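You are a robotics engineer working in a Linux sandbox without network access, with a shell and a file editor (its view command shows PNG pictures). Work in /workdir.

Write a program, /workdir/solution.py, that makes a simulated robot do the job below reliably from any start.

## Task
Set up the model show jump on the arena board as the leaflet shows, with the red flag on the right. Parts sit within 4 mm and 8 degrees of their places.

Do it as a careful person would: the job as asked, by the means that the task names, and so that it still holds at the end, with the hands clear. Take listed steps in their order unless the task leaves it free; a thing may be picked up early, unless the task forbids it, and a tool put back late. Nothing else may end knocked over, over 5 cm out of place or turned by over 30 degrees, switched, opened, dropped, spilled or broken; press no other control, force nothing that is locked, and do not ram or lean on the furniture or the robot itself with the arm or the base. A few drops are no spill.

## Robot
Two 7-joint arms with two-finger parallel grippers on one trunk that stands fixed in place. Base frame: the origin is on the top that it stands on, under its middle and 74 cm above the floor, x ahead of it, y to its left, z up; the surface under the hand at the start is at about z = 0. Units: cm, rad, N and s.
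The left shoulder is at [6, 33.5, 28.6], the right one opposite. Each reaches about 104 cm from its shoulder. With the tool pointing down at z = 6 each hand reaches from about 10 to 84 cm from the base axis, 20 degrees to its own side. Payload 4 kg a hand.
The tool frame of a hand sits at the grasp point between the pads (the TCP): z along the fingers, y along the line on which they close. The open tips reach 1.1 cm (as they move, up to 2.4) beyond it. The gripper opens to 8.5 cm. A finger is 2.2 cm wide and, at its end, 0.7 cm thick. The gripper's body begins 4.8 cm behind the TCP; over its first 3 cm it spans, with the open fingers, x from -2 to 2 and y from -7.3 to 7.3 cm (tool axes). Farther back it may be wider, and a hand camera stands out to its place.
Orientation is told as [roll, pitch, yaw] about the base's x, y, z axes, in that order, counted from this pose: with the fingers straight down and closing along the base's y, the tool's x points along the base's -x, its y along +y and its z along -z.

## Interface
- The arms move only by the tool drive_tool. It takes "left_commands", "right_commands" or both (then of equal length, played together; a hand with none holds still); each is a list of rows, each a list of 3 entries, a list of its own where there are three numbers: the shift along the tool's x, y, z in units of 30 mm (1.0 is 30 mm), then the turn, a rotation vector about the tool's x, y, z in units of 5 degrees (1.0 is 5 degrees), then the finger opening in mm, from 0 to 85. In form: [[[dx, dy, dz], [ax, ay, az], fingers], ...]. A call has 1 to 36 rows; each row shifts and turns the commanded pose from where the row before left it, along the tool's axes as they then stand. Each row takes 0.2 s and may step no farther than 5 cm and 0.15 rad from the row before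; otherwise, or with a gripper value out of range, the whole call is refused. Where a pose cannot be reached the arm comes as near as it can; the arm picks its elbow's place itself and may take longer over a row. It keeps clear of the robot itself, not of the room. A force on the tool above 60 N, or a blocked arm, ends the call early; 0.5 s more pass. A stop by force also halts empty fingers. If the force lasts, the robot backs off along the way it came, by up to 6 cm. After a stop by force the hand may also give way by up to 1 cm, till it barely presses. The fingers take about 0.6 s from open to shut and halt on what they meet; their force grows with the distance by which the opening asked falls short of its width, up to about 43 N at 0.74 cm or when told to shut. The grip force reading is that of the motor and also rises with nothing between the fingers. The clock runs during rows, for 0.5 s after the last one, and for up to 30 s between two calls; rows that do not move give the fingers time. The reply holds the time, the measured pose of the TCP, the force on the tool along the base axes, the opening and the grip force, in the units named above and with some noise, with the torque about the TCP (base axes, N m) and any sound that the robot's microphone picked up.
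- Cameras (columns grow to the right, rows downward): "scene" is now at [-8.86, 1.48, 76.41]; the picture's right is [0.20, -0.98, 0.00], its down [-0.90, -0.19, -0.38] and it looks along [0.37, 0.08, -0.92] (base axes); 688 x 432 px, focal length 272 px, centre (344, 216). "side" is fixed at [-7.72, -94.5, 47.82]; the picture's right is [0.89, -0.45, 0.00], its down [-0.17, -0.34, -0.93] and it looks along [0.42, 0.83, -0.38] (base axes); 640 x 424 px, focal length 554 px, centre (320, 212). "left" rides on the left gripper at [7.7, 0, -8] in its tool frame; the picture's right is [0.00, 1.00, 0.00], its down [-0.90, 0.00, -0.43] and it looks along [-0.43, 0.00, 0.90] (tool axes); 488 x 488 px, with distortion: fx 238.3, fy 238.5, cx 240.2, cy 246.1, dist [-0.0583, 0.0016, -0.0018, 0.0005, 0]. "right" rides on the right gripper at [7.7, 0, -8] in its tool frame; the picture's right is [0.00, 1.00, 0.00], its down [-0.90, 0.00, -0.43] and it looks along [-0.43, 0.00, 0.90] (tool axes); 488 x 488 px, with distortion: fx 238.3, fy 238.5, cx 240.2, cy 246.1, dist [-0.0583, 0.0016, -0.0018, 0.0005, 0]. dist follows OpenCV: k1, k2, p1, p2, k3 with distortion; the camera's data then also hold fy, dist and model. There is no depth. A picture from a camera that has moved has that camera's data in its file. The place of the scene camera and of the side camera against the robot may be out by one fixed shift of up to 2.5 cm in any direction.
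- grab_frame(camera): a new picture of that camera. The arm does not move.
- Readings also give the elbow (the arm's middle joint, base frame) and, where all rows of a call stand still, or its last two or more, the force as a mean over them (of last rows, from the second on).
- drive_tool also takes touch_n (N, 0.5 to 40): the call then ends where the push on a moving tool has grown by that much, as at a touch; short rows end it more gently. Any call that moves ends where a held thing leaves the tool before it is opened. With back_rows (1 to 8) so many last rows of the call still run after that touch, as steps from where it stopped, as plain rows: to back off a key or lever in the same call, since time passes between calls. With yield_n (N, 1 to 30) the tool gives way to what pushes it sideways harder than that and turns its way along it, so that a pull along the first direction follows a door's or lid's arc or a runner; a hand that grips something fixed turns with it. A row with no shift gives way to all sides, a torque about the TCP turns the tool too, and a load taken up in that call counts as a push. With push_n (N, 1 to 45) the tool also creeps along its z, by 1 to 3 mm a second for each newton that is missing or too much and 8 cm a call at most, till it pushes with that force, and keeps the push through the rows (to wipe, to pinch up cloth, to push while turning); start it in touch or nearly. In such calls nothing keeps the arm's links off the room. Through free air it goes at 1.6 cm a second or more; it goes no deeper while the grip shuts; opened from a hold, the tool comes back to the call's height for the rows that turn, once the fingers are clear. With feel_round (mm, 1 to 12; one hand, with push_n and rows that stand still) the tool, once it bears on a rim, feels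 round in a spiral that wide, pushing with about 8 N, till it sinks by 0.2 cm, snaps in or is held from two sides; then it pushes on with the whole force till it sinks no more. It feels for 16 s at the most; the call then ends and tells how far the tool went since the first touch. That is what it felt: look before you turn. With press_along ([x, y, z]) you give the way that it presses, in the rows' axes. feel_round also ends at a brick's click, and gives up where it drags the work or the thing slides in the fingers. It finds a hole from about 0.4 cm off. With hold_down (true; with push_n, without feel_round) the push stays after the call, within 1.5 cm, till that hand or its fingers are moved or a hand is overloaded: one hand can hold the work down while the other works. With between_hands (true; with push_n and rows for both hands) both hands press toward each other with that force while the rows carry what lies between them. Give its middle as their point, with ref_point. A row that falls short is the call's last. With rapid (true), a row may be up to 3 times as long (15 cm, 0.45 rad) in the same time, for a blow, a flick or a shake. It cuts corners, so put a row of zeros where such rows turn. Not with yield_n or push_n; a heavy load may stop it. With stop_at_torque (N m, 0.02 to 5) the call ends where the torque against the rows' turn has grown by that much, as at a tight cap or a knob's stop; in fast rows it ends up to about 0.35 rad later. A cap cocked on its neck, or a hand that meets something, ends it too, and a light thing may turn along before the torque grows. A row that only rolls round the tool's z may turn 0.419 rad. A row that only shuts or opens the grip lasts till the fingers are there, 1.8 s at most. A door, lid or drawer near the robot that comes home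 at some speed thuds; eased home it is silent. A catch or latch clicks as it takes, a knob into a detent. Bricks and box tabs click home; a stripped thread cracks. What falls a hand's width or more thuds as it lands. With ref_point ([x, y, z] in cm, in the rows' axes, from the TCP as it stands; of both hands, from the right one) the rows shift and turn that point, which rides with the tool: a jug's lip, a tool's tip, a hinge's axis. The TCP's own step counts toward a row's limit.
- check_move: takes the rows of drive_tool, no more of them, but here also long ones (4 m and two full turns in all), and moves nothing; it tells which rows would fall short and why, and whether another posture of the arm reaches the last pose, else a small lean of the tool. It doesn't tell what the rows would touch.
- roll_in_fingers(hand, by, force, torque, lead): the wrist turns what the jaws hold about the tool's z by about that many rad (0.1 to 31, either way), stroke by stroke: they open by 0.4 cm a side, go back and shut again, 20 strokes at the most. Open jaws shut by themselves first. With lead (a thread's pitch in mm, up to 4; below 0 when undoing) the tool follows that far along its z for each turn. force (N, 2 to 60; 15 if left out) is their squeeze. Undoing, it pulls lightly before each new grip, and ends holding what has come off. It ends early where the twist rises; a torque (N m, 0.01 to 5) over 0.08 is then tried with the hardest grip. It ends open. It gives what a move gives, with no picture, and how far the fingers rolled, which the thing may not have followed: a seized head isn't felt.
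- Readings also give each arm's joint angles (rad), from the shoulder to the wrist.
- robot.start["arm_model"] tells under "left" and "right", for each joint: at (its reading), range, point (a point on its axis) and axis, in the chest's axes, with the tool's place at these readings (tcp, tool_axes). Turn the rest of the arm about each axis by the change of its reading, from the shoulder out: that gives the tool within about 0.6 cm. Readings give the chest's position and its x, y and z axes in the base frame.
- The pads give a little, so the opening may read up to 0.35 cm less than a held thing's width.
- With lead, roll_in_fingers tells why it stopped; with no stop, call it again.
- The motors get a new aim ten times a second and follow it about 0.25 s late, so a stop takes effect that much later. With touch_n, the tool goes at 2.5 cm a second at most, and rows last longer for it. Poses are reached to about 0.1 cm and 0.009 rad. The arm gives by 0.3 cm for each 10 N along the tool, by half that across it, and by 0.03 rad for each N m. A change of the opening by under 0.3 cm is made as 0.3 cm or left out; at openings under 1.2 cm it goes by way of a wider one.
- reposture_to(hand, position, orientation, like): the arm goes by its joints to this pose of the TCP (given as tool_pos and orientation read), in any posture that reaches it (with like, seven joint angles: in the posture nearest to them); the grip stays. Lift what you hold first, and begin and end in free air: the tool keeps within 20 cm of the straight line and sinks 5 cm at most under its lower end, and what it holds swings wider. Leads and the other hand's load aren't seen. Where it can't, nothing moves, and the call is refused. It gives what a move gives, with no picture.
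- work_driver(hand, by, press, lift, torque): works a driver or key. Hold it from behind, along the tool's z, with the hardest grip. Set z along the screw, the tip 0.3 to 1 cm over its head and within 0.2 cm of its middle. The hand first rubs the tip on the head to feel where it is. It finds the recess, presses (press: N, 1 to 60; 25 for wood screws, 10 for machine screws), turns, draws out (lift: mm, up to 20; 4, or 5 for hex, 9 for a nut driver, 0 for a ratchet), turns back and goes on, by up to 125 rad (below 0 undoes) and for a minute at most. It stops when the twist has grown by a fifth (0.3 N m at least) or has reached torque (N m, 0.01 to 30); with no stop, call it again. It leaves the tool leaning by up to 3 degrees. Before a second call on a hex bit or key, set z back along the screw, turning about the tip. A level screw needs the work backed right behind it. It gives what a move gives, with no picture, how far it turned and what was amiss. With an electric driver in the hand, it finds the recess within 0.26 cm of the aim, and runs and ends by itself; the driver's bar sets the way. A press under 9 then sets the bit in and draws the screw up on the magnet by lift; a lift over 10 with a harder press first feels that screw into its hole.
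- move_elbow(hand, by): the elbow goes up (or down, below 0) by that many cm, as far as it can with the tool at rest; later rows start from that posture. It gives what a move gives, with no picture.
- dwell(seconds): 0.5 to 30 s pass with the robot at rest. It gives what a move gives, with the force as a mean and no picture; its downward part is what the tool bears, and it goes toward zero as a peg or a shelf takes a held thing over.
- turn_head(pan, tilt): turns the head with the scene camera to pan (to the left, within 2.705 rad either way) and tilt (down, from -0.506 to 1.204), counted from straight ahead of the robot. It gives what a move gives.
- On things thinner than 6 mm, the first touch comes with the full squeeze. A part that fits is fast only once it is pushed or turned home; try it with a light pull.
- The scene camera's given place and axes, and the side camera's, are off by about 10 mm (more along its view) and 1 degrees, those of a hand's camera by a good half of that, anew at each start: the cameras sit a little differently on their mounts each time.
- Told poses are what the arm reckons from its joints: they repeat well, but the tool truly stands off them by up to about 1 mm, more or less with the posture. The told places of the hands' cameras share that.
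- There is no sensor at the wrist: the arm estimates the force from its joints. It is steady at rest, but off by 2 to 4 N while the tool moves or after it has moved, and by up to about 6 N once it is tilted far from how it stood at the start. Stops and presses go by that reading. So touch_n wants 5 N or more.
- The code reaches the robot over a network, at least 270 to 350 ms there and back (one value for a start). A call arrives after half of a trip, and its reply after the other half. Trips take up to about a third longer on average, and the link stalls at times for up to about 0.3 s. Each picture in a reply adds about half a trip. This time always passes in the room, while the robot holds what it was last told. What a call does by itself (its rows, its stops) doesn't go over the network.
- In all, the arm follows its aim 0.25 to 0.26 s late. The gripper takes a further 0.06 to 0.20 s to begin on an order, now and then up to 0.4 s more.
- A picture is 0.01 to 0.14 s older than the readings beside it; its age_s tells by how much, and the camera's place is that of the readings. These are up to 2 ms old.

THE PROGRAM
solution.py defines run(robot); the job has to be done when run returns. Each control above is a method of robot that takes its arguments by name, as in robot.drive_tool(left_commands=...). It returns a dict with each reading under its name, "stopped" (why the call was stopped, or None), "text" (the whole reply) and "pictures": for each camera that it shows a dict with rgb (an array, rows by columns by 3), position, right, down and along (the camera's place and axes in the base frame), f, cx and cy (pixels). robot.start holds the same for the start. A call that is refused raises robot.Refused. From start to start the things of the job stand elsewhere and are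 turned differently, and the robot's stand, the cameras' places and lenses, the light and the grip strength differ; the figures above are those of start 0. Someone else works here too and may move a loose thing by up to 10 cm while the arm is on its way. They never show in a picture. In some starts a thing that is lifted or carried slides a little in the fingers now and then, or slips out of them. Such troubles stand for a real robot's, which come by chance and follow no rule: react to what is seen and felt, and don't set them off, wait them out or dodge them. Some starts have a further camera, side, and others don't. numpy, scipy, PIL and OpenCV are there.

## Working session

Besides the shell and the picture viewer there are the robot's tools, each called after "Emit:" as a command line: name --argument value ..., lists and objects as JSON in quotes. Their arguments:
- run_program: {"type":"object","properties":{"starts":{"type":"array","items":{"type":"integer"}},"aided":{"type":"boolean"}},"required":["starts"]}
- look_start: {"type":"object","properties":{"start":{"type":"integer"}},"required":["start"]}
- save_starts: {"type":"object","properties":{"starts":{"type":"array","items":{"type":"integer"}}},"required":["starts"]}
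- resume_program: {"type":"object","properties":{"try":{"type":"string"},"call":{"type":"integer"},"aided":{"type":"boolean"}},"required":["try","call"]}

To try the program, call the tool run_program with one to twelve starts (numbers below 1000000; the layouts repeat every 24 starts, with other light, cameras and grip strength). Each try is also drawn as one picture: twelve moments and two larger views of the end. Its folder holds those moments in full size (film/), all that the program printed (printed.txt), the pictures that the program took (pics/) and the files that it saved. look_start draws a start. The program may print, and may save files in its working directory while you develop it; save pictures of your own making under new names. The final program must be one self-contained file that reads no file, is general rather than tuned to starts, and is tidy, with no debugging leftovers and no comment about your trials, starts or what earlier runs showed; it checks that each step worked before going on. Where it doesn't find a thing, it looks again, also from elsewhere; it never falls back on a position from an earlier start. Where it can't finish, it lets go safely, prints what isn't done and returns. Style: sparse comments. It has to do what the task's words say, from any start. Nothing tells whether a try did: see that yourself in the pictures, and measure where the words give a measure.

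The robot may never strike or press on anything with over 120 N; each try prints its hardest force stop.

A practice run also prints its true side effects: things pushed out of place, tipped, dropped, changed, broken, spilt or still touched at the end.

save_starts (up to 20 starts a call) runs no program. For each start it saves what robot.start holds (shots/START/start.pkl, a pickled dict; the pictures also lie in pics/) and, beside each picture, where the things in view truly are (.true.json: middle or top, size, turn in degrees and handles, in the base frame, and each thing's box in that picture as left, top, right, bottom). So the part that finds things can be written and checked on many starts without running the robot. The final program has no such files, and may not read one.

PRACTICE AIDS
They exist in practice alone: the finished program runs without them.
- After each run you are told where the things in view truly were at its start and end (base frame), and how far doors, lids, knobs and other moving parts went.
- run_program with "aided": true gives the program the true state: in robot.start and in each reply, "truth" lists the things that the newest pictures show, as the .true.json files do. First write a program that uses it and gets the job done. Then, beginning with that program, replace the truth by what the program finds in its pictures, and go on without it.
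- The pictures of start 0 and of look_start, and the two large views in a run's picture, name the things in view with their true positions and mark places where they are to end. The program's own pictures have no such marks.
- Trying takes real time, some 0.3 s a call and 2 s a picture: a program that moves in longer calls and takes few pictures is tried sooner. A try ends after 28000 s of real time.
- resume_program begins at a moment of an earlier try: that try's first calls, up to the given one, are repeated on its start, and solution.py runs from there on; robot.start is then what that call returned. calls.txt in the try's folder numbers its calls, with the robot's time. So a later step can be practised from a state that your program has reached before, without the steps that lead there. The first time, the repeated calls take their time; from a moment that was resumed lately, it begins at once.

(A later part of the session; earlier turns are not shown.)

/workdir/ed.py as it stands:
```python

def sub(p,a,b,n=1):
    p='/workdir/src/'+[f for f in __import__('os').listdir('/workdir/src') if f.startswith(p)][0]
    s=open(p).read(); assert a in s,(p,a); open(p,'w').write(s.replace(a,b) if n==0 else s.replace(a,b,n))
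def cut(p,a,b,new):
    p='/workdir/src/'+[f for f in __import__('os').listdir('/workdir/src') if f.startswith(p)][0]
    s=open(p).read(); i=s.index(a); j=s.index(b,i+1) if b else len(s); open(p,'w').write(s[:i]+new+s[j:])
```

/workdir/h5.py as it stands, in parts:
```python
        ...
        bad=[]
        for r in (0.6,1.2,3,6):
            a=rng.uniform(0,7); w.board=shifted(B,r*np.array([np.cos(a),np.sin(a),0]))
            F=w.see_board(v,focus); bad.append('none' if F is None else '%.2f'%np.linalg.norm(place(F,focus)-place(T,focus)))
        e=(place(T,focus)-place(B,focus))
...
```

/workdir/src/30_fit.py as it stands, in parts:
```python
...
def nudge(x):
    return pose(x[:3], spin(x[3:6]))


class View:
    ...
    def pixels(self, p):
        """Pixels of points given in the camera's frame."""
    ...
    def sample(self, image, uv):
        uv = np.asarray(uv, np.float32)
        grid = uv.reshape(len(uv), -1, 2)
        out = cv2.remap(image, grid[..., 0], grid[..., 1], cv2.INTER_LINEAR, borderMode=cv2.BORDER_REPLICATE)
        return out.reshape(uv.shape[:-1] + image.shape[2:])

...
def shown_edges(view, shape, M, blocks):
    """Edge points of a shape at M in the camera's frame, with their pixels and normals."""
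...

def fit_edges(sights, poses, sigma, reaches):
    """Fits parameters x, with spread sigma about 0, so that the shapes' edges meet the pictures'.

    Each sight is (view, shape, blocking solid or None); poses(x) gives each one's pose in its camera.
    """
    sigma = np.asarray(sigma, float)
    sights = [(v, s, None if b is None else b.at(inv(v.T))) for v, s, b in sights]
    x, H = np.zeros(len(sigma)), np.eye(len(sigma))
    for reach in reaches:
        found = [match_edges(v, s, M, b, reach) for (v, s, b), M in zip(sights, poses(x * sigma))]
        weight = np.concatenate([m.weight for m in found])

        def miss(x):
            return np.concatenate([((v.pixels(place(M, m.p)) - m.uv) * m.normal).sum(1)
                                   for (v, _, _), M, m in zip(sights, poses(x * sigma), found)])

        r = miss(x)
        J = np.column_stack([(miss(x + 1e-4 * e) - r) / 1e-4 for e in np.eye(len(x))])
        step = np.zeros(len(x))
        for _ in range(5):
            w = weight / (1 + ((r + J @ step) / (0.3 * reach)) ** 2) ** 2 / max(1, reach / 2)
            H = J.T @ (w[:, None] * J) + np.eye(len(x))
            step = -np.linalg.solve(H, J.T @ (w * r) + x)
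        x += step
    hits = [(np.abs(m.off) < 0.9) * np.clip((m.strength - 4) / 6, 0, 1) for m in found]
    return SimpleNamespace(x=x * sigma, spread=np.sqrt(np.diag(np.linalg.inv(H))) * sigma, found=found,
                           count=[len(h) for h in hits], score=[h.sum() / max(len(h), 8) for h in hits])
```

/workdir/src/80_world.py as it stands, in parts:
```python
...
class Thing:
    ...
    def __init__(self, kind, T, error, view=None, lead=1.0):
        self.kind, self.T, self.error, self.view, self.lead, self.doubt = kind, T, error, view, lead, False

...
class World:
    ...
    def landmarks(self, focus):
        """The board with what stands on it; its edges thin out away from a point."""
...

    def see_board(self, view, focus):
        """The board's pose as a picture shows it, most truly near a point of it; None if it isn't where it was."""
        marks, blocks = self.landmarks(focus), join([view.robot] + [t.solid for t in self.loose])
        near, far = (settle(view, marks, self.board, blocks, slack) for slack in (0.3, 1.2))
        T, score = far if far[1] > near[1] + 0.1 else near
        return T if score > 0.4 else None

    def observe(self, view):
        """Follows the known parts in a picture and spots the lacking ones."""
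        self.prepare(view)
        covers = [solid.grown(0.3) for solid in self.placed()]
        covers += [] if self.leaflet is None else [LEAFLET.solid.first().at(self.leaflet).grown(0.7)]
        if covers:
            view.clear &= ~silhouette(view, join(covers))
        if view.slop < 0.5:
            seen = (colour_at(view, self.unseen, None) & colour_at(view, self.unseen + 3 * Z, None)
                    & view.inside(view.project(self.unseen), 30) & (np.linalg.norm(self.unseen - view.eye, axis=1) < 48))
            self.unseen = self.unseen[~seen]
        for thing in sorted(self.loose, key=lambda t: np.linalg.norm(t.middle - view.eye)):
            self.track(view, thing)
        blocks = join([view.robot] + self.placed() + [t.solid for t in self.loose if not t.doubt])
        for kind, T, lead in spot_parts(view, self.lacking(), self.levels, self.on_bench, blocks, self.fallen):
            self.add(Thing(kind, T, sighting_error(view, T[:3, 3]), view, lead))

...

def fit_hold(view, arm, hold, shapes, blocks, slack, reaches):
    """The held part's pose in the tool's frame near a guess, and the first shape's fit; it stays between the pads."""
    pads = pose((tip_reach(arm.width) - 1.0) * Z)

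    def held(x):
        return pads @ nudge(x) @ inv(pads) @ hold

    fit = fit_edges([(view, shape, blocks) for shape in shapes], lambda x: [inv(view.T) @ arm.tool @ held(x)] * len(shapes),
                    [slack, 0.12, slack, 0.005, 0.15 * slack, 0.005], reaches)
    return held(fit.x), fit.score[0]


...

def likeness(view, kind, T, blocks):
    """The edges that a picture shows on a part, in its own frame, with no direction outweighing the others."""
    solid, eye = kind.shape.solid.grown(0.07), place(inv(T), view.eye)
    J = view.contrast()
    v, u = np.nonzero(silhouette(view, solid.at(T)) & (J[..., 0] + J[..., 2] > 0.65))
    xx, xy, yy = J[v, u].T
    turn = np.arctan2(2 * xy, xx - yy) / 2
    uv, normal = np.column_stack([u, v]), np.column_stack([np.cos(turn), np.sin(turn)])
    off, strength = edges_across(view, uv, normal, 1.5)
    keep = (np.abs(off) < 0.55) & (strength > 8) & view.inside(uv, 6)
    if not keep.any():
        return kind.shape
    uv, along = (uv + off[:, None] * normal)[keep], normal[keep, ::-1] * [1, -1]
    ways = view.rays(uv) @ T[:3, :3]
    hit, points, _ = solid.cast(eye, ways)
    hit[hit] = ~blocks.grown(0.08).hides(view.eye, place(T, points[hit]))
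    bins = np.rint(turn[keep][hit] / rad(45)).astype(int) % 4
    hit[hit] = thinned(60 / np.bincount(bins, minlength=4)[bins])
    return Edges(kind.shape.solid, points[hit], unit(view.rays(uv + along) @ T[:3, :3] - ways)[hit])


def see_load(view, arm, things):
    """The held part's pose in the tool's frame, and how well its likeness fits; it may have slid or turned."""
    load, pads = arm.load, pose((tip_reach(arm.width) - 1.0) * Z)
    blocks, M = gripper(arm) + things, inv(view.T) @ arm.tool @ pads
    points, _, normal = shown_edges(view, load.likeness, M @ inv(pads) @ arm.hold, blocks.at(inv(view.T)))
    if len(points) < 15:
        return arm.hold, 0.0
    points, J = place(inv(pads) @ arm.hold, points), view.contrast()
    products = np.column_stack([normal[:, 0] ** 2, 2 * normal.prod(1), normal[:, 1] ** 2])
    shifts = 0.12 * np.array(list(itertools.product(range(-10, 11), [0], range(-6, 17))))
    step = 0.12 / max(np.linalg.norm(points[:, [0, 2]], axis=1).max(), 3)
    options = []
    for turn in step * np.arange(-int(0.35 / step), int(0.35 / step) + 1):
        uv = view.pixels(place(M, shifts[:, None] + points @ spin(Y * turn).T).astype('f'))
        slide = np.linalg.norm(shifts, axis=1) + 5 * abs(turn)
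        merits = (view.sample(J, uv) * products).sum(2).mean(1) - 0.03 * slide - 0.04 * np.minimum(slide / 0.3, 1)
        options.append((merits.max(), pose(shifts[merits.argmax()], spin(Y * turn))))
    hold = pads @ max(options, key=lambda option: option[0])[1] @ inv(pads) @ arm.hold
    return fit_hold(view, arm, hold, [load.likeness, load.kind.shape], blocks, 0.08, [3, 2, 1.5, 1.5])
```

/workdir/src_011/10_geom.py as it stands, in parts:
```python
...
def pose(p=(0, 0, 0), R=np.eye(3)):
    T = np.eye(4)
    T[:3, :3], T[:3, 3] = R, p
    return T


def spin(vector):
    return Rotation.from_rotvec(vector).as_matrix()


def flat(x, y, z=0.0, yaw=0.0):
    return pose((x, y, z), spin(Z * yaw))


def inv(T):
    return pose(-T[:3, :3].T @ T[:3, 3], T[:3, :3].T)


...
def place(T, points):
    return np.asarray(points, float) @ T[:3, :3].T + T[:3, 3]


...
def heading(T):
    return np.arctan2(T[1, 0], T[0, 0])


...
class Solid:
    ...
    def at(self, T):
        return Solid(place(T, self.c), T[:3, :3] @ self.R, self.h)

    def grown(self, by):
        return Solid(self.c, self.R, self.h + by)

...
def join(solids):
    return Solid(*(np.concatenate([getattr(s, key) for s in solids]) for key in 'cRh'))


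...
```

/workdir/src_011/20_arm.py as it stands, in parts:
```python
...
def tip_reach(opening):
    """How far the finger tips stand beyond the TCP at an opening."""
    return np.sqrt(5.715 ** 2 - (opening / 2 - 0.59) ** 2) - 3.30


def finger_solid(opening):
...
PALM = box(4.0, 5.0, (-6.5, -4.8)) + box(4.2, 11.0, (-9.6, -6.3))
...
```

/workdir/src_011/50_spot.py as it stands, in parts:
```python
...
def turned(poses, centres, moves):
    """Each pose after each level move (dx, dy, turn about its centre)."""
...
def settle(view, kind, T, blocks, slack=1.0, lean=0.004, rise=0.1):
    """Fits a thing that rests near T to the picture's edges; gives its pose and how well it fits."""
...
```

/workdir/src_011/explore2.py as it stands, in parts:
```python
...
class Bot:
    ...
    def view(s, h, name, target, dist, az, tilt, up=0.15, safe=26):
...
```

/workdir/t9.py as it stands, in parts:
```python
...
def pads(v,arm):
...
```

```bash
cd /workdir && export OMP_NUM_THREADS=1 && cat > e2.py <<'E'
from ed import *
sub('30','def fit_edges(','''def sweep(view, shape, T, blocks, pivot, shifts, axis, most):
    """T after the shift and the turn, in a pivot's frame, that lay most of a shape's edges on the picture's."""
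    points, _, normal = shown_edges(view, shape, inv(view.T) @ T, blocks.at(inv(view.T)))
    if not len(points):
        return T
    points, contrast = place(inv(pivot) @ T, points), view.contrast()
    products = np.column_stack([normal[:, 0] ** 2, 2 * normal.prod(1), normal[:, 1] ** 2])
    step = 0.12 / max(np.linalg.norm(np.cross(points, axis), axis=1).max(), 3)
    options = []
    for turn in step * np.arange(-int(most / step), int(most / step) + 1):
        uv = view.pixels(place(inv(view.T) @ pivot, shifts[:, None] + points @ spin(axis * turn).T).astype('f'))
        far = np.linalg.norm(shifts, axis=1) + 5 * abs(turn)
        merits = (view.sample(contrast, uv) * products).sum(2).mean(1) - 0.03 * far - 0.04 * np.minimum(far / 0.3, 1)
        options.append((merits.max(), pose(shifts[merits.argmax()], spin(axis * turn))))
    return pivot @ max(options, key=lambda option: option[0])[1] @ inv(pivot) @ T


def fit_edges(''')
cut('80','def fit_hold(','def likeness(','''def pads_of(arm):
    return pose((tip_reach(arm.width) - 1.0) * Z)


def gripper(arm):
    return (finger_solid(arm.width) + PALM).grown(0.15).at(arm.tool)


def fit_hold(view, arm, hold, shapes, blocks):
    """The held part's pose in the tool's frame near a guess, and the first shape's fit; it stays between the pads."""
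    def held(x):
        return pads_of(arm) @ nudge(x) @ inv(pads_of(arm)) @ hold

    fit = fit_edges([(view, shape, blocks) for shape in shapes], lambda x: [inv(view.T) @ arm.tool @ held(x)] * len(shapes),
                    [0.08, 0.12, 0.08, 0.005, 0.012, 0.005], [4, 3, 2, 1.5, 1.5])
    return held(fit.x), fit.score[0]


''')
cut('80','def see_load(',None,'''def see_load(view, arm, things):
    """The held part's pose in the tool's frame, and how well its likeness fits; it may have slid or turned."""
    load, blocks = arm.load, gripper(arm) + things
    slides = 0.12 * np.array(list(itertools.product(range(-10, 11), [0], range(-6, 17))))
    T = sweep(view, load.likeness, arm.tool @ arm.hold, blocks, arm.tool @ pads_of(arm), slides, Y, 0.35)
    return fit_hold(view, arm, inv(arm.tool) @ T, [load.likeness, load.kind.shape], blocks)
''')
cut('80','    def see_board(','    def observe(','''    def see_board(self, view, focus):
        """The board's pose as a picture shows it, most truly near a point of it; None if it isn't about where it was."""
        marks, blocks = self.landmarks(focus), join([view.robot] + [t.solid for t in self.loose])
        shifts = 0.15 * np.array(list(itertools.product(range(-8, 9), range(-8, 9), [0])))
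        moved = sweep(view, marks.shape, self.board, blocks, self.board @ pose(focus), shifts, Z, 0.05)
        near, far = (settle(view, marks, T, blocks, 0.3) for T in (self.board, moved))
        T, score = far if far[1] > near[1] + 0.05 else near
        if score > 0.5:
            self.board = flat(*T[:2, 3], 0, heading(T))
            return T

''')
sub('80',"self.lead, self.doubt = kind, T, error, view, lead, False","self.lead = kind, T, error, view, lead\n        self.doubt, self.likeness = False, kind.shape")
E
python e2.py && sed -i 's/F=w.see_board(v,focus);/F=w.see_board(v,focus);/; s/for r in (0.6,1.2,3,6):/for r in (0,0.6,1.1,3,6):/' h5.py && python h5.py > v/h5.txt; awk 'NR%4==0' v/h5.txt | cut -c1-150;  sort -k4 -n v/h5.txt | head -8
```

```text
14 n 136 0.88 0.88 vs prior [ 0.05  0.05 -0.02] d12 0.00 ['0.00', '0.00', '0.00', 'none', 'none'] 0.06
19 n 80 0.84 0.84 vs prior [ 0.04  0.01 -0.  ] d12 0.00 ['0.00', '0.01', '0.01', 'none', 'none'] 0.05
24 n 101 0.71 0.71 vs prior [-0.05 -0.11  0.05] d12 0.00 ['0.00', '0.08', '0.11', 'none', 'none'] 0.04
28 n 66 0.69 0.69 vs prior [ 0.02  0.   -0.01] d12 0.00 ['0.00', '0.00', '0.00', 'none', 'none'] 0.04
32 n 84 0.61 0.61 vs prior [-0.01  0.01  0.  ] d12 0.00 ['0.00', '0.00', '0.00', 'none', 'none'] 0.04
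37 n 62 0.85 0.85 vs prior [-0.07  0.06 -0.01] d12 0.00 ['0.00', '0.00', '0.00', 'none', 'none'] 0.05
41 n 55 0.86 0.86 vs prior [ 0.01 -0.   -0.01] d12 0.00 ['0.00', '0.00', '0.00', 'none', 'none'] 0.04
46 n 68 0.75 0.75 vs prior [-0.03 -0.03  0.06] d12 0.00 ['0.00', '0.00', '0.00', 'none', 'none'] 0.04
51 n 127 0.79 0.79 vs prior [-0.02  0.02  0.01] d12 0.00 ['0.00', '0.00', '0.00', 'none', 'none'] 0.06
61 n 139 0.83 0.83 vs prior [-0.09  0.    0.03] d12 0.00 ['0.00', '0.00', '0.00', 'none', 'none'] 0.08
65 n 132 0.86 0.86 vs prior [ 0.   -0.03  0.02] d12 0.00 ['0.00', '0.00', '0.00', 'none', 'none'] 0.08
69 n 164 0.79 0.79 vs prior [0.03 0.01 0.08] d12 0.00 ['0.00', '0.01', '0.00', 'none', 'none'] 0.09
74 n 326 0.81 0.81 vs prior [-0.06  0.01 -0.01] d12 0.00 ['0.00', '0.00', '0.00', 'none', 'none'] 0.16
79 n 312 0.76 0.76 vs prior [ 0.04 -0.01  0.07] d12 0.00 ['0.00', '0.00', '0.00', 'none', 'none'] 0.15
86 n 163 0.81 0.81 vs prior [0.08 0.03 0.02] d12 0.01 ['0.00', '0.01', '0.00', 'none', 'none'] 0.09
92 n 172 0.82 0.82 vs prior [0.1  0.   0.02] d12 0.00 ['0.00', '0.00', '0.00', 'none', 'none'] 0.09
96 n 151 0.85 0.85 vs prior [ 0.05 -0.02 -0.07] d12 0.00 ['0.00', '0.00', '0.01', 'none', 'none'] 0.10
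100 n 149 0.89 0.92 vs prior [ 0.06 -0.09 -0.02] d12 0.02 ['0.00', '0.02', '0.00', 'none', 'none'] 0.09
115 n 119 0.65 0.66 vs prior [-0.01  0.04  0.01] d12 0.01 ['0.00', '0.02', '0.02', 'none', 'none'] 0.06
121 n 108 0.76 0.75 vs prior [ 0.04 -0.01 -0.02] d12 0.01 ['0.00', '0.01', '0.00', 'none', 'none'] 0.06
13 n 64 0.87 0.87 vs prior [ 0.   -0.    0.02] d12 0.00 ['0.00', '0.00', 'none', '1.71', 'none'] 0.05
18 n 56 0.72 0.72 vs prior [0.04 0.   0.08] d12 0.00 ['0.00', '0.00', '0.00', 'none', 'none'] 0.03
22 n 59 0.18 0.87 vs prior [ 0.   -0.02 -0.02] d12 0.32 ['0.32', 'none', '0.32', 'none', 'none'] 0.03
28 n 61 0.73 0.73 vs prior [-0.02  0.02  0.  ] d12 0.00 ['0.00', '0.00', '0.00', 'none', 'none'] 0.03
32 n 80 0.80 0.80 vs prior [-0.02  0.02 -0.01] d12 0.00 ['0.00', '0.00', '0.00', 'none', 'none'] 0.04
38 n 45 0.83 0.83 vs prior [-0.03 -0.05  0.08] d12 0.00 ['0.00', '0.00', '0.00', 'none', 'none'] 0.04
42 n 58 0.57 0.57 vs prior [-0.   -0.02  0.03] d12 0.00 ['0.00', '0.00', '0.01', 'none', 'none'] 0.04
46 n 28 0.59 0.73 vs prior [0.07 0.05 0.  ] d12 0.38 ['0.38', '0.31', '0.86', 'none', 'none'] 0.04
52 n 77 0.68 0.70 vs prior [0.01 0.03 0.05] d12 0.01 ['0.00', '0.00', '0.00', 'none', 'none'] 0.04
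59 n 45 0.84 0.84 vs prior [ 0.01 -0.07  0.09] d12 0.00 ['0.00', '0.00', '0.00', 'none', 'none'] 0.04
63 n 30 0.76 0.74 vs prior [0.   0.03 0.02] d12 0.09 ['0.00', '0.00', '0.01', 'none', 'none'] 0.03
67 n 30 0.76 0.76 vs prior [-0.    0.    0.01] d12 0.12 ['0.00', '0.00', '0.00', 'none', 'none'] 0.03
71 n 29 0.74 0.73 vs prior [ 0.03 -0.   -0.01] d12 0.15 ['0.00', '0.00', '0.00', 'none', 'none'] 0.04
81 n 64 0.79 0.79 vs prior [-0.04  0.04 -0.03] d12 0.00 ['0.00', '0.01', '0.01', 'none', 'none'] 0.04
93 n 87 0.83 0.83 vs prior [-0.1   0.   -0.01] d12 0.00 ['0.00', '0.00', '0.00', 'none', 'none'] 0.04
97 n 33 0.75 0.69 vs prior [-0.   -0.01  0.  ] d12 0.15 ['0.00', '0.19', '0.07', 'none', 'none'] 0.03
101 n 65 0.78 0.78 vs prior [ 0.02 -0.05  0.06] d12 0.00 ['0.00', '0.11', '0.00', '1.74', 'none'] 0.04
105 n 47 0.67 0.69 vs prior [-0.    0.01  0.  ] d12 0.02 ['0.00', '0.02', '0.01', 'none', 'none'] 0.03
22 n 59 0.18 0.87 vs prior [ 0.   -0.02 -0.02] d12 0.32 ['0.32', 'none', '0.32', 'none', 'none'] 0.03
65 n 46 0.22 0.80 vs prior [0.   0.03 0.  ] d12 0.42 ['0.37', '0.38', '0.42', 'none', 'none'] 0.04
43 n 67 0.32 0.53 vs prior [-0.07  0.04 -0.  ] d12 0.60 ['none', 'none', 'none', 'none', 'none'] 0.04
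102 n 60 0.36 0.36 vs prior [-0.08 -0.01 -0.  ] d12 0.09 ['0.32', '0.53', '0.32', '1.82', 'none'] 0.03
100 n 55 0.38 0.58 vs prior [-0.01 -0.02 -0.03] d12 0.07 ['none', 'none', 'none', 'none', 'none'] 0.03
47 n 117 0.42 0.62 vs prior [-0.    0.05 -0.03] d12 0.37 ['0.37', '0.37', '0.36', 'none', 'none'] 0.05
80 n 98 0.43 0.81 vs prior [ 0.09 -0.07  0.03] d12 0.10 ['0.10', '0.11', '0.11', 'none', 'none'] 0.04
72 n 44 0.44 0.41 vs prior [ 0.03 -0.09 -0.03] d12 0.23 ['0.28', '0.30', '0.30', 'none', 'none'] 0.04
```

```bash
cd /workdir && wc -l src/* && cat build.sh && cat src/10_* src/20_*
```

```text
   173 src/10_geom.py
   120 src/20_arm.py
   218 src/30_fit.py
   151 src/40_kinds.py
   325 src/50_spot.py
   197 src/60_motion.py
   100 src/70_plan.py
   254 src/80_world.py
   464 src/90_job.py
    69 src/dev_hook.py
    52 src/explore2.py
    62 src/explore_base.py
    33 src/x_small.py
     1 src/x_survey.py
  2219 total
#!/bin/sh
# build.sh [dev]
cd /workdir; cat src/[0-9]*.py > solution.py
[ "$1" = dev ] && cat src/dev_hook.py >> solution.py
[ -n "$2" ] && cat "$2" >> solution.py
python -m py_compile solution.py && wc -l solution.py
"""Builds the model show jump on the arena board, in the leaflet's order. Units: cm, rad, N."""
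import itertools
from types import SimpleNamespace

import cv2
import numpy as np
from scipy.optimize import least_squares
from scipy.spatial.transform import Rotation

X, Y, Z = np.eye(3)
DOWN = np.diag([-1.0, 1.0, -1.0])
HANDS = ('left', 'right')
rad = np.radians


class Trouble(Exception):
    """A step didn't work; the caller may look again and retry."""


class Unfound(Exception):
    """A part is nowhere to be seen."""


# ---------------------------------------------------------------- geometry

def pose(p=(0, 0, 0), R=np.eye(3)):
    T = np.eye(4)
    T[:3, :3], T[:3, 3] = R, p
    return T


def spin(vector):
    return Rotation.from_rotvec(vector).as_matrix()


def flat(x, y, z=0.0, yaw=0.0):
    return pose((x, y, z), spin(Z * yaw))


def inv(T):
    return pose(-T[:3, :3].T @ T[:3, 3], T[:3, :3].T)


def shifted(T, by):
    return pose(T[:3, 3] + by, T[:3, :3])


def place(T, points):
    return np.asarray(points, float) @ T[:3, :3].T + T[:3, 3]


def rotvec(R):
    return Rotation.from_matrix(R).as_rotvec()


def angle(A, B):
    return np.linalg.norm(rotvec(A[:3, :3].T @ B[:3, :3]))


def apart(A, B):
    return np.linalg.norm(A[:3, 3] - B[:3, 3])


def heading(T):
    return np.arctan2(T[1, 0], T[0, 0])


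def unit(v):
    return v / np.maximum(np.linalg.norm(v, axis=-1, keepdims=True), 1e-12)


def between(A, B, t):
    turn = rotvec(A[:3, :3].T @ B[:3, :3])
    return pose(A[:3, 3] + t * (B[:3, 3] - A[:3, 3]), A[:3, :3] @ spin(turn * t))


CORNERS = np.array(list(itertools.product((-1.0, 1.0), repeat=3)))


class Solid:
    """A union of boxes, each with a centre, axes and half sizes."""

    def __init__(self, c, R, h):
        self.c, self.R, self.h = c, R, h

    def __add__(self, other):
        return join([self, other])

    def at(self, T):
        return Solid(place(T, self.c), T[:3, :3] @ self.R, self.h)

    def grown(self, by):
        return Solid(self.c, self.R, self.h + by)

    def first(self):
        return Solid(self.c[:1], self.R[:1], self.h[:1])

    def corners(self):
        return self.c[:, None] + np.einsum('kij,knj->kni', self.R, CORNERS * self.h[:, None])

    def local(self, points):
        return np.einsum('nki,kij->nkj', points[:, None] - self.c, self.R)

    def holds(self, points):
        return (np.abs(self.local(points)) <= self.h).all(2).any(1)

    def distance(self, points):
        return np.linalg.norm(np.maximum(np.abs(self.local(points)) - self.h, 0), axis=2).min(1)

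    def crossings(self, eye, points):
        """For the line from the eye to each point: the shares of it at which it enters each slab and leaves each box."""
        start = self.local(eye[None])
        way = self.local(points) - start
        way[np.abs(way) < 1e-9] = 1e-9
        a, b = (-self.h - start) / way, (self.h - start) / way
        return np.minimum(a, b), np.maximum(a, b).min(2)

    def hides(self, eye, points, slack=0.04):
        """Whether the sight line from the eye to each point passes through a box."""
        enter, leave = self.crossings(eye, points)
        depth = np.minimum(leave, 1) - np.maximum(enter.max(2), 0)
        return (depth * np.linalg.norm(points - eye, axis=1)[:, None] > slack).any(1)

    def cast(self, eye, ways):
        """For rays from the eye: whether each hits, where, and the normal there."""
        enter, leave = self.crossings(eye, eye + ways)
        depth = np.where(enter.max(2) < leave, enter.max(2), 1e6)
        rays, first = np.arange(len(ways)), depth.argmin(1)
        depth = depth[rays, first]
        return depth < 1e6, eye + depth[:, None] * ways, self.R[first, :, enter[rays, first].argmax(1)]

    def gap(self, other, far=6.0):
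        """A lower bound on the distance to another solid; below 0 where they overlap."""
        d = other.c - self.c[:, None]
        reach = np.linalg.norm(self.h, axis=1)[:, None] + np.linalg.norm(other.h, axis=1)
        i, j = np.nonzero(np.linalg.norm(d, axis=2) < reach + far)
        if not len(i):
            return far
        A, B = self.R[i].transpose(0, 2, 1), other.R[j].transpose(0, 2, 1)
        axes = np.concatenate([A, B, np.cross(A[:, :, None], B[:, None]).reshape(-1, 9, 3)], 1)
        axes = unit(axes)
        gaps = (np.abs(axes @ d[i, j][..., None]) - np.abs(axes @ self.R[i]) @ self.h[i][..., None]
                - np.abs(axes @ other.R[j]) @ other.h[j][..., None])[..., 0]
        gaps[np.linalg.norm(axes, axis=2) < 0.5] = -np.inf
        return min(far, gaps.max(1).min())


def join(solids):
    return Solid(*(np.concatenate([getattr(s, key) for s in solids]) for key in 'cRh'))


def box(x, y, z):
    """A box from its spans; a single number is a width about 0."""
    spans = np.array([(-s / 2, s / 2) if np.isscalar(s) else sorted(s) for s in (x, y, z)], float)
    return Solid(spans.mean(1)[None], np.eye(3)[None], np.ptp(spans, axis=1)[None] / 2)


def beam(a, b, width, depth=None, side=X):
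    a, b = np.asarray(a, float), np.asarray(b, float)
    z = unit(b - a)
    y = np.cross(z, side)
    y = unit(y if np.linalg.norm(y) > 1e-3 else np.cross(z, Y))
    return box(width, depth or width, np.linalg.norm(b - a)).at(
        pose((a + b) / 2, np.column_stack([np.cross(y, z), y, z])))


def drum(radius, z, x=0.0, y=0.0):
    return join([box(2 * radius, 0.83 * radius, z).at(flat(x, y, 0, k * np.pi / 4)) for k in range(4)])


def rod(a, b, radius):
    along = beam(a, b, 1)
    return drum(radius, 2 * along.h[0, 2] + 1.6 * radius).at(pose(along.c[0], along.R[0]))


# ---------------------------------------------------------------- the robot's shape and reach

def tip_reach(opening):
    """How far the finger tips stand beyond the TCP at an opening."""
    return np.sqrt(5.715 ** 2 - (opening / 2 - 0.59) ** 2) - 3.30


def finger_solid(opening):
    tip, inner, boxes = tip_reach(opening), opening / 2, []
    for s in (1, -1):
        boxes += [box(2.2, (s * inner, s * (inner + 0.7)), (tip - 3.75, tip)),
                  box(2.0, (s * (inner + 0.6), s * (inner + 1.35)), (tip - 4.2, tip - 0.4)),
                  box(2.9, (s * (inner + 0.05), s * (inner + 3.0)), (tip - 5.6, tip - 3.9)),
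                  beam((0, s * (inner + 2.5), tip - 4.5),
                       (0, s * (5.5 + 0.13 * opening), -6.8 - 0.2 * opening), 3.2, 1.6),
                  beam((0, s * (inner + 0.7), tip - 5.2), (0, s * 1.3, -8.6), 3.9, 1.3)]
    return join(boxes)


PALM = box(4.0, 5.0, (-6.5, -4.8)) + box(4.2, 11.0, (-9.6, -6.3))
HAND_BODY = join([PALM, drum(3.8, (-22.0, -8.8)), box((-5.7, -3.0), 3.4, (-11.9, -8.1)),
                  box((3.5, 6.8), 1.8, (-12.7, -10.0)), box((6.3, 10.0), 3.0, (-11.7, -7.9)),
                  box((3.0, 8.3), 9.6, (-16.8, -14.3))])
TRUNK = join([drum(5.1, (0, 5.5)), drum(3.8, (5.5, 9.5)), box((-7, 7.6), 5.2, (9.0, 11.7)),
              drum(3.8, (9.0, 13.0), x=-8.0), beam((0, 0, 11), (-16.2, 0, 78), 3.4, 4.4)])
LINK_RADII = np.array([5.2, 5.0, 4.1])


def hand_solid(opening):
    return finger_solid(opening) + HAND_BODY


def turns(axis, angles):
    return Rotation.from_rotvec(np.outer(angles, axis)).as_matrix()


class Kinematics:
    """One arm's joints, from the model that the robot gives."""

    def __init__(self, model, chest):
        self.at, self.range = np.array(model['at']), np.array(model['range'])
        self.points = place(chest, model['point'])
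        self.axes = unit(np.array(model['axis']) @ chest[:3, :3].T)
        axes = Rotation.from_matrix(np.array(model['tool_axes']).T).as_matrix()
        self.tool = chest @ pose(model['tcp'], axes)
        tool, points, axes = (a[0] for a in self.chain(np.zeros((1, 7))))
        self.signs = np.sign(axes[np.arange(7), [2, 1, 2, 1, 2, 1, 2]])
        self.shoulder = np.append(points[0, :2], points[1, 2])
        self.lengths = np.diff(np.append(points[[1, 3, 5], 2], tool[2, 3]))
        self.upright = tool[:3, :3]
        self.base = drum(4.9, (0, 34.0), *self.shoulder[:2])

    def chain(self, q):
        """Tool poses, joint points and joint axes for rows of joint angles."""
        R, p = np.tile(np.eye(3), (len(q), 1, 1)), np.zeros((len(q), 3))
        points, axes = [], []
        for i in range(7):
            points.append(R @ self.points[i] + p)
            axes.append(R @ self.axes[i])
            R = R @ turns(self.axes[i], q[:, i] - self.at[i])
            p = points[i] - R @ self.points[i]
        T = np.tile(np.eye(4), (len(q), 1, 1))
        T[:, :3, :3], T[:, :3, 3] = R @ self.tool[:3, :3], R @ self.tool[:3, 3] + p
        return T, np.stack(points, 1), np.stack(axes, 1)

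    def solve(self, T, swing):
        """Elbow-up joint angles for tool poses, the third joint at swing; and the room to the limits."""
        T = np.reshape(T, (-1, 4, 4))
        swing = np.broadcast_to(swing, len(T)) * self.signs[2]
        upper, fore, hand = self.lengths
        w = T[:, :3, 3] - hand * T[:, :3, 2] - self.shoulder
        bend = np.arccos(np.clip(((w * w).sum(1) - upper ** 2 - fore ** 2) / (2 * upper * fore), -0.95, 0.999))
        vx, vy = fore * np.sin(bend) * np.cos(swing), fore * np.sin(bend) * np.sin(swing)
        out = np.sqrt(np.maximum(w[:, 0] ** 2 + w[:, 1] ** 2 - vy ** 2, 1.0))
        pitch = np.arctan2(out, w[:, 2]) - np.arctan2(vx, upper + fore * np.cos(bend))
        yaw = np.arctan2(w[:, 1], w[:, 0]) - np.arctan2(vy, out)
        R = turns(Z, yaw) @ turns(Y, pitch) @ turns(Z, swing) @ turns(Y, bend)
        W = R.transpose(0, 2, 1) @ T[:, :3, :3] @ self.upright.T
        q = self.signs * np.column_stack([yaw, pitch, swing, bend, np.arctan2(W[:, 1, 2], W[:, 0, 2]),
                                          np.arccos(np.clip(W[:, 2, 2], -1, 1)),
                                          np.arctan2(W[:, 2, 1], -W[:, 2, 0])])
        for _ in range(6):
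            q, miss = self.approach(q, T, [0, 1, 3, 4, 5, 6])
        q = (q + np.pi) % (2 * np.pi) - np.pi
        return q, np.where(miss < 0.1, self.room(q), -1.0)

    def approach(self, q, T, free):
        """One step of the free joints toward the poses, by the least motion; and the miss before it."""
        now, points, axes = self.chain(q)
        miss = np.hstack([T[:, :3, 3] - now[:, :3, 3], 30 * rotvec(T[:, :3, :3] @ now[:, :3, :3].transpose(0, 2, 1))])
        J = np.concatenate([np.cross(axes, now[:, None, :3, 3] - points), 30 * axes], 2)[:, free]
        step = np.zeros_like(q)
        step[:, free] = np.linalg.solve(J @ J.transpose(0, 2, 1) + 0.1 * np.eye(len(free)), J @ miss[..., None])[..., 0]
        return q + np.clip(step, -0.3, 0.3), np.linalg.norm(miss, axis=1)

    def follow(self, q, poses):
        """The joint angles with which the arm tracks a row of poses."""
        rows = [q[None]]
        for T in poses:
            q = rows[-1]
            for _ in range(3):
                q, _ = self.approach(q, T[None], list(range(7)))
            rows.append(q)
        return np.vstack(rows)[1:]

    def room(self, q):
        room = np.minimum(q - self.range[:, 0], self.range[:, 1] - q)
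        room[:, 3] = np.minimum(2.5 * (self.range[3, 1] - q[:, 3]), q[:, 3] - 0.25)
        return room.min(1)

    def bones(self, q):
        """For rows of joint angles: the shoulder, the elbow, the wrist and the hand's flange."""
        tool, points, _ = self.chain(q)
        return np.concatenate([points[:, [1, 3, 5]], (tool[:, :3, 3] - 21 * tool[:, :3, 2])[:, None]], 1)

    def links(self, q):
        ends = self.bones(q[None])[0]
        return join([rod(a, b, radius) for a, b, radius in zip(ends, ends[1:], LINK_RADII)])
```

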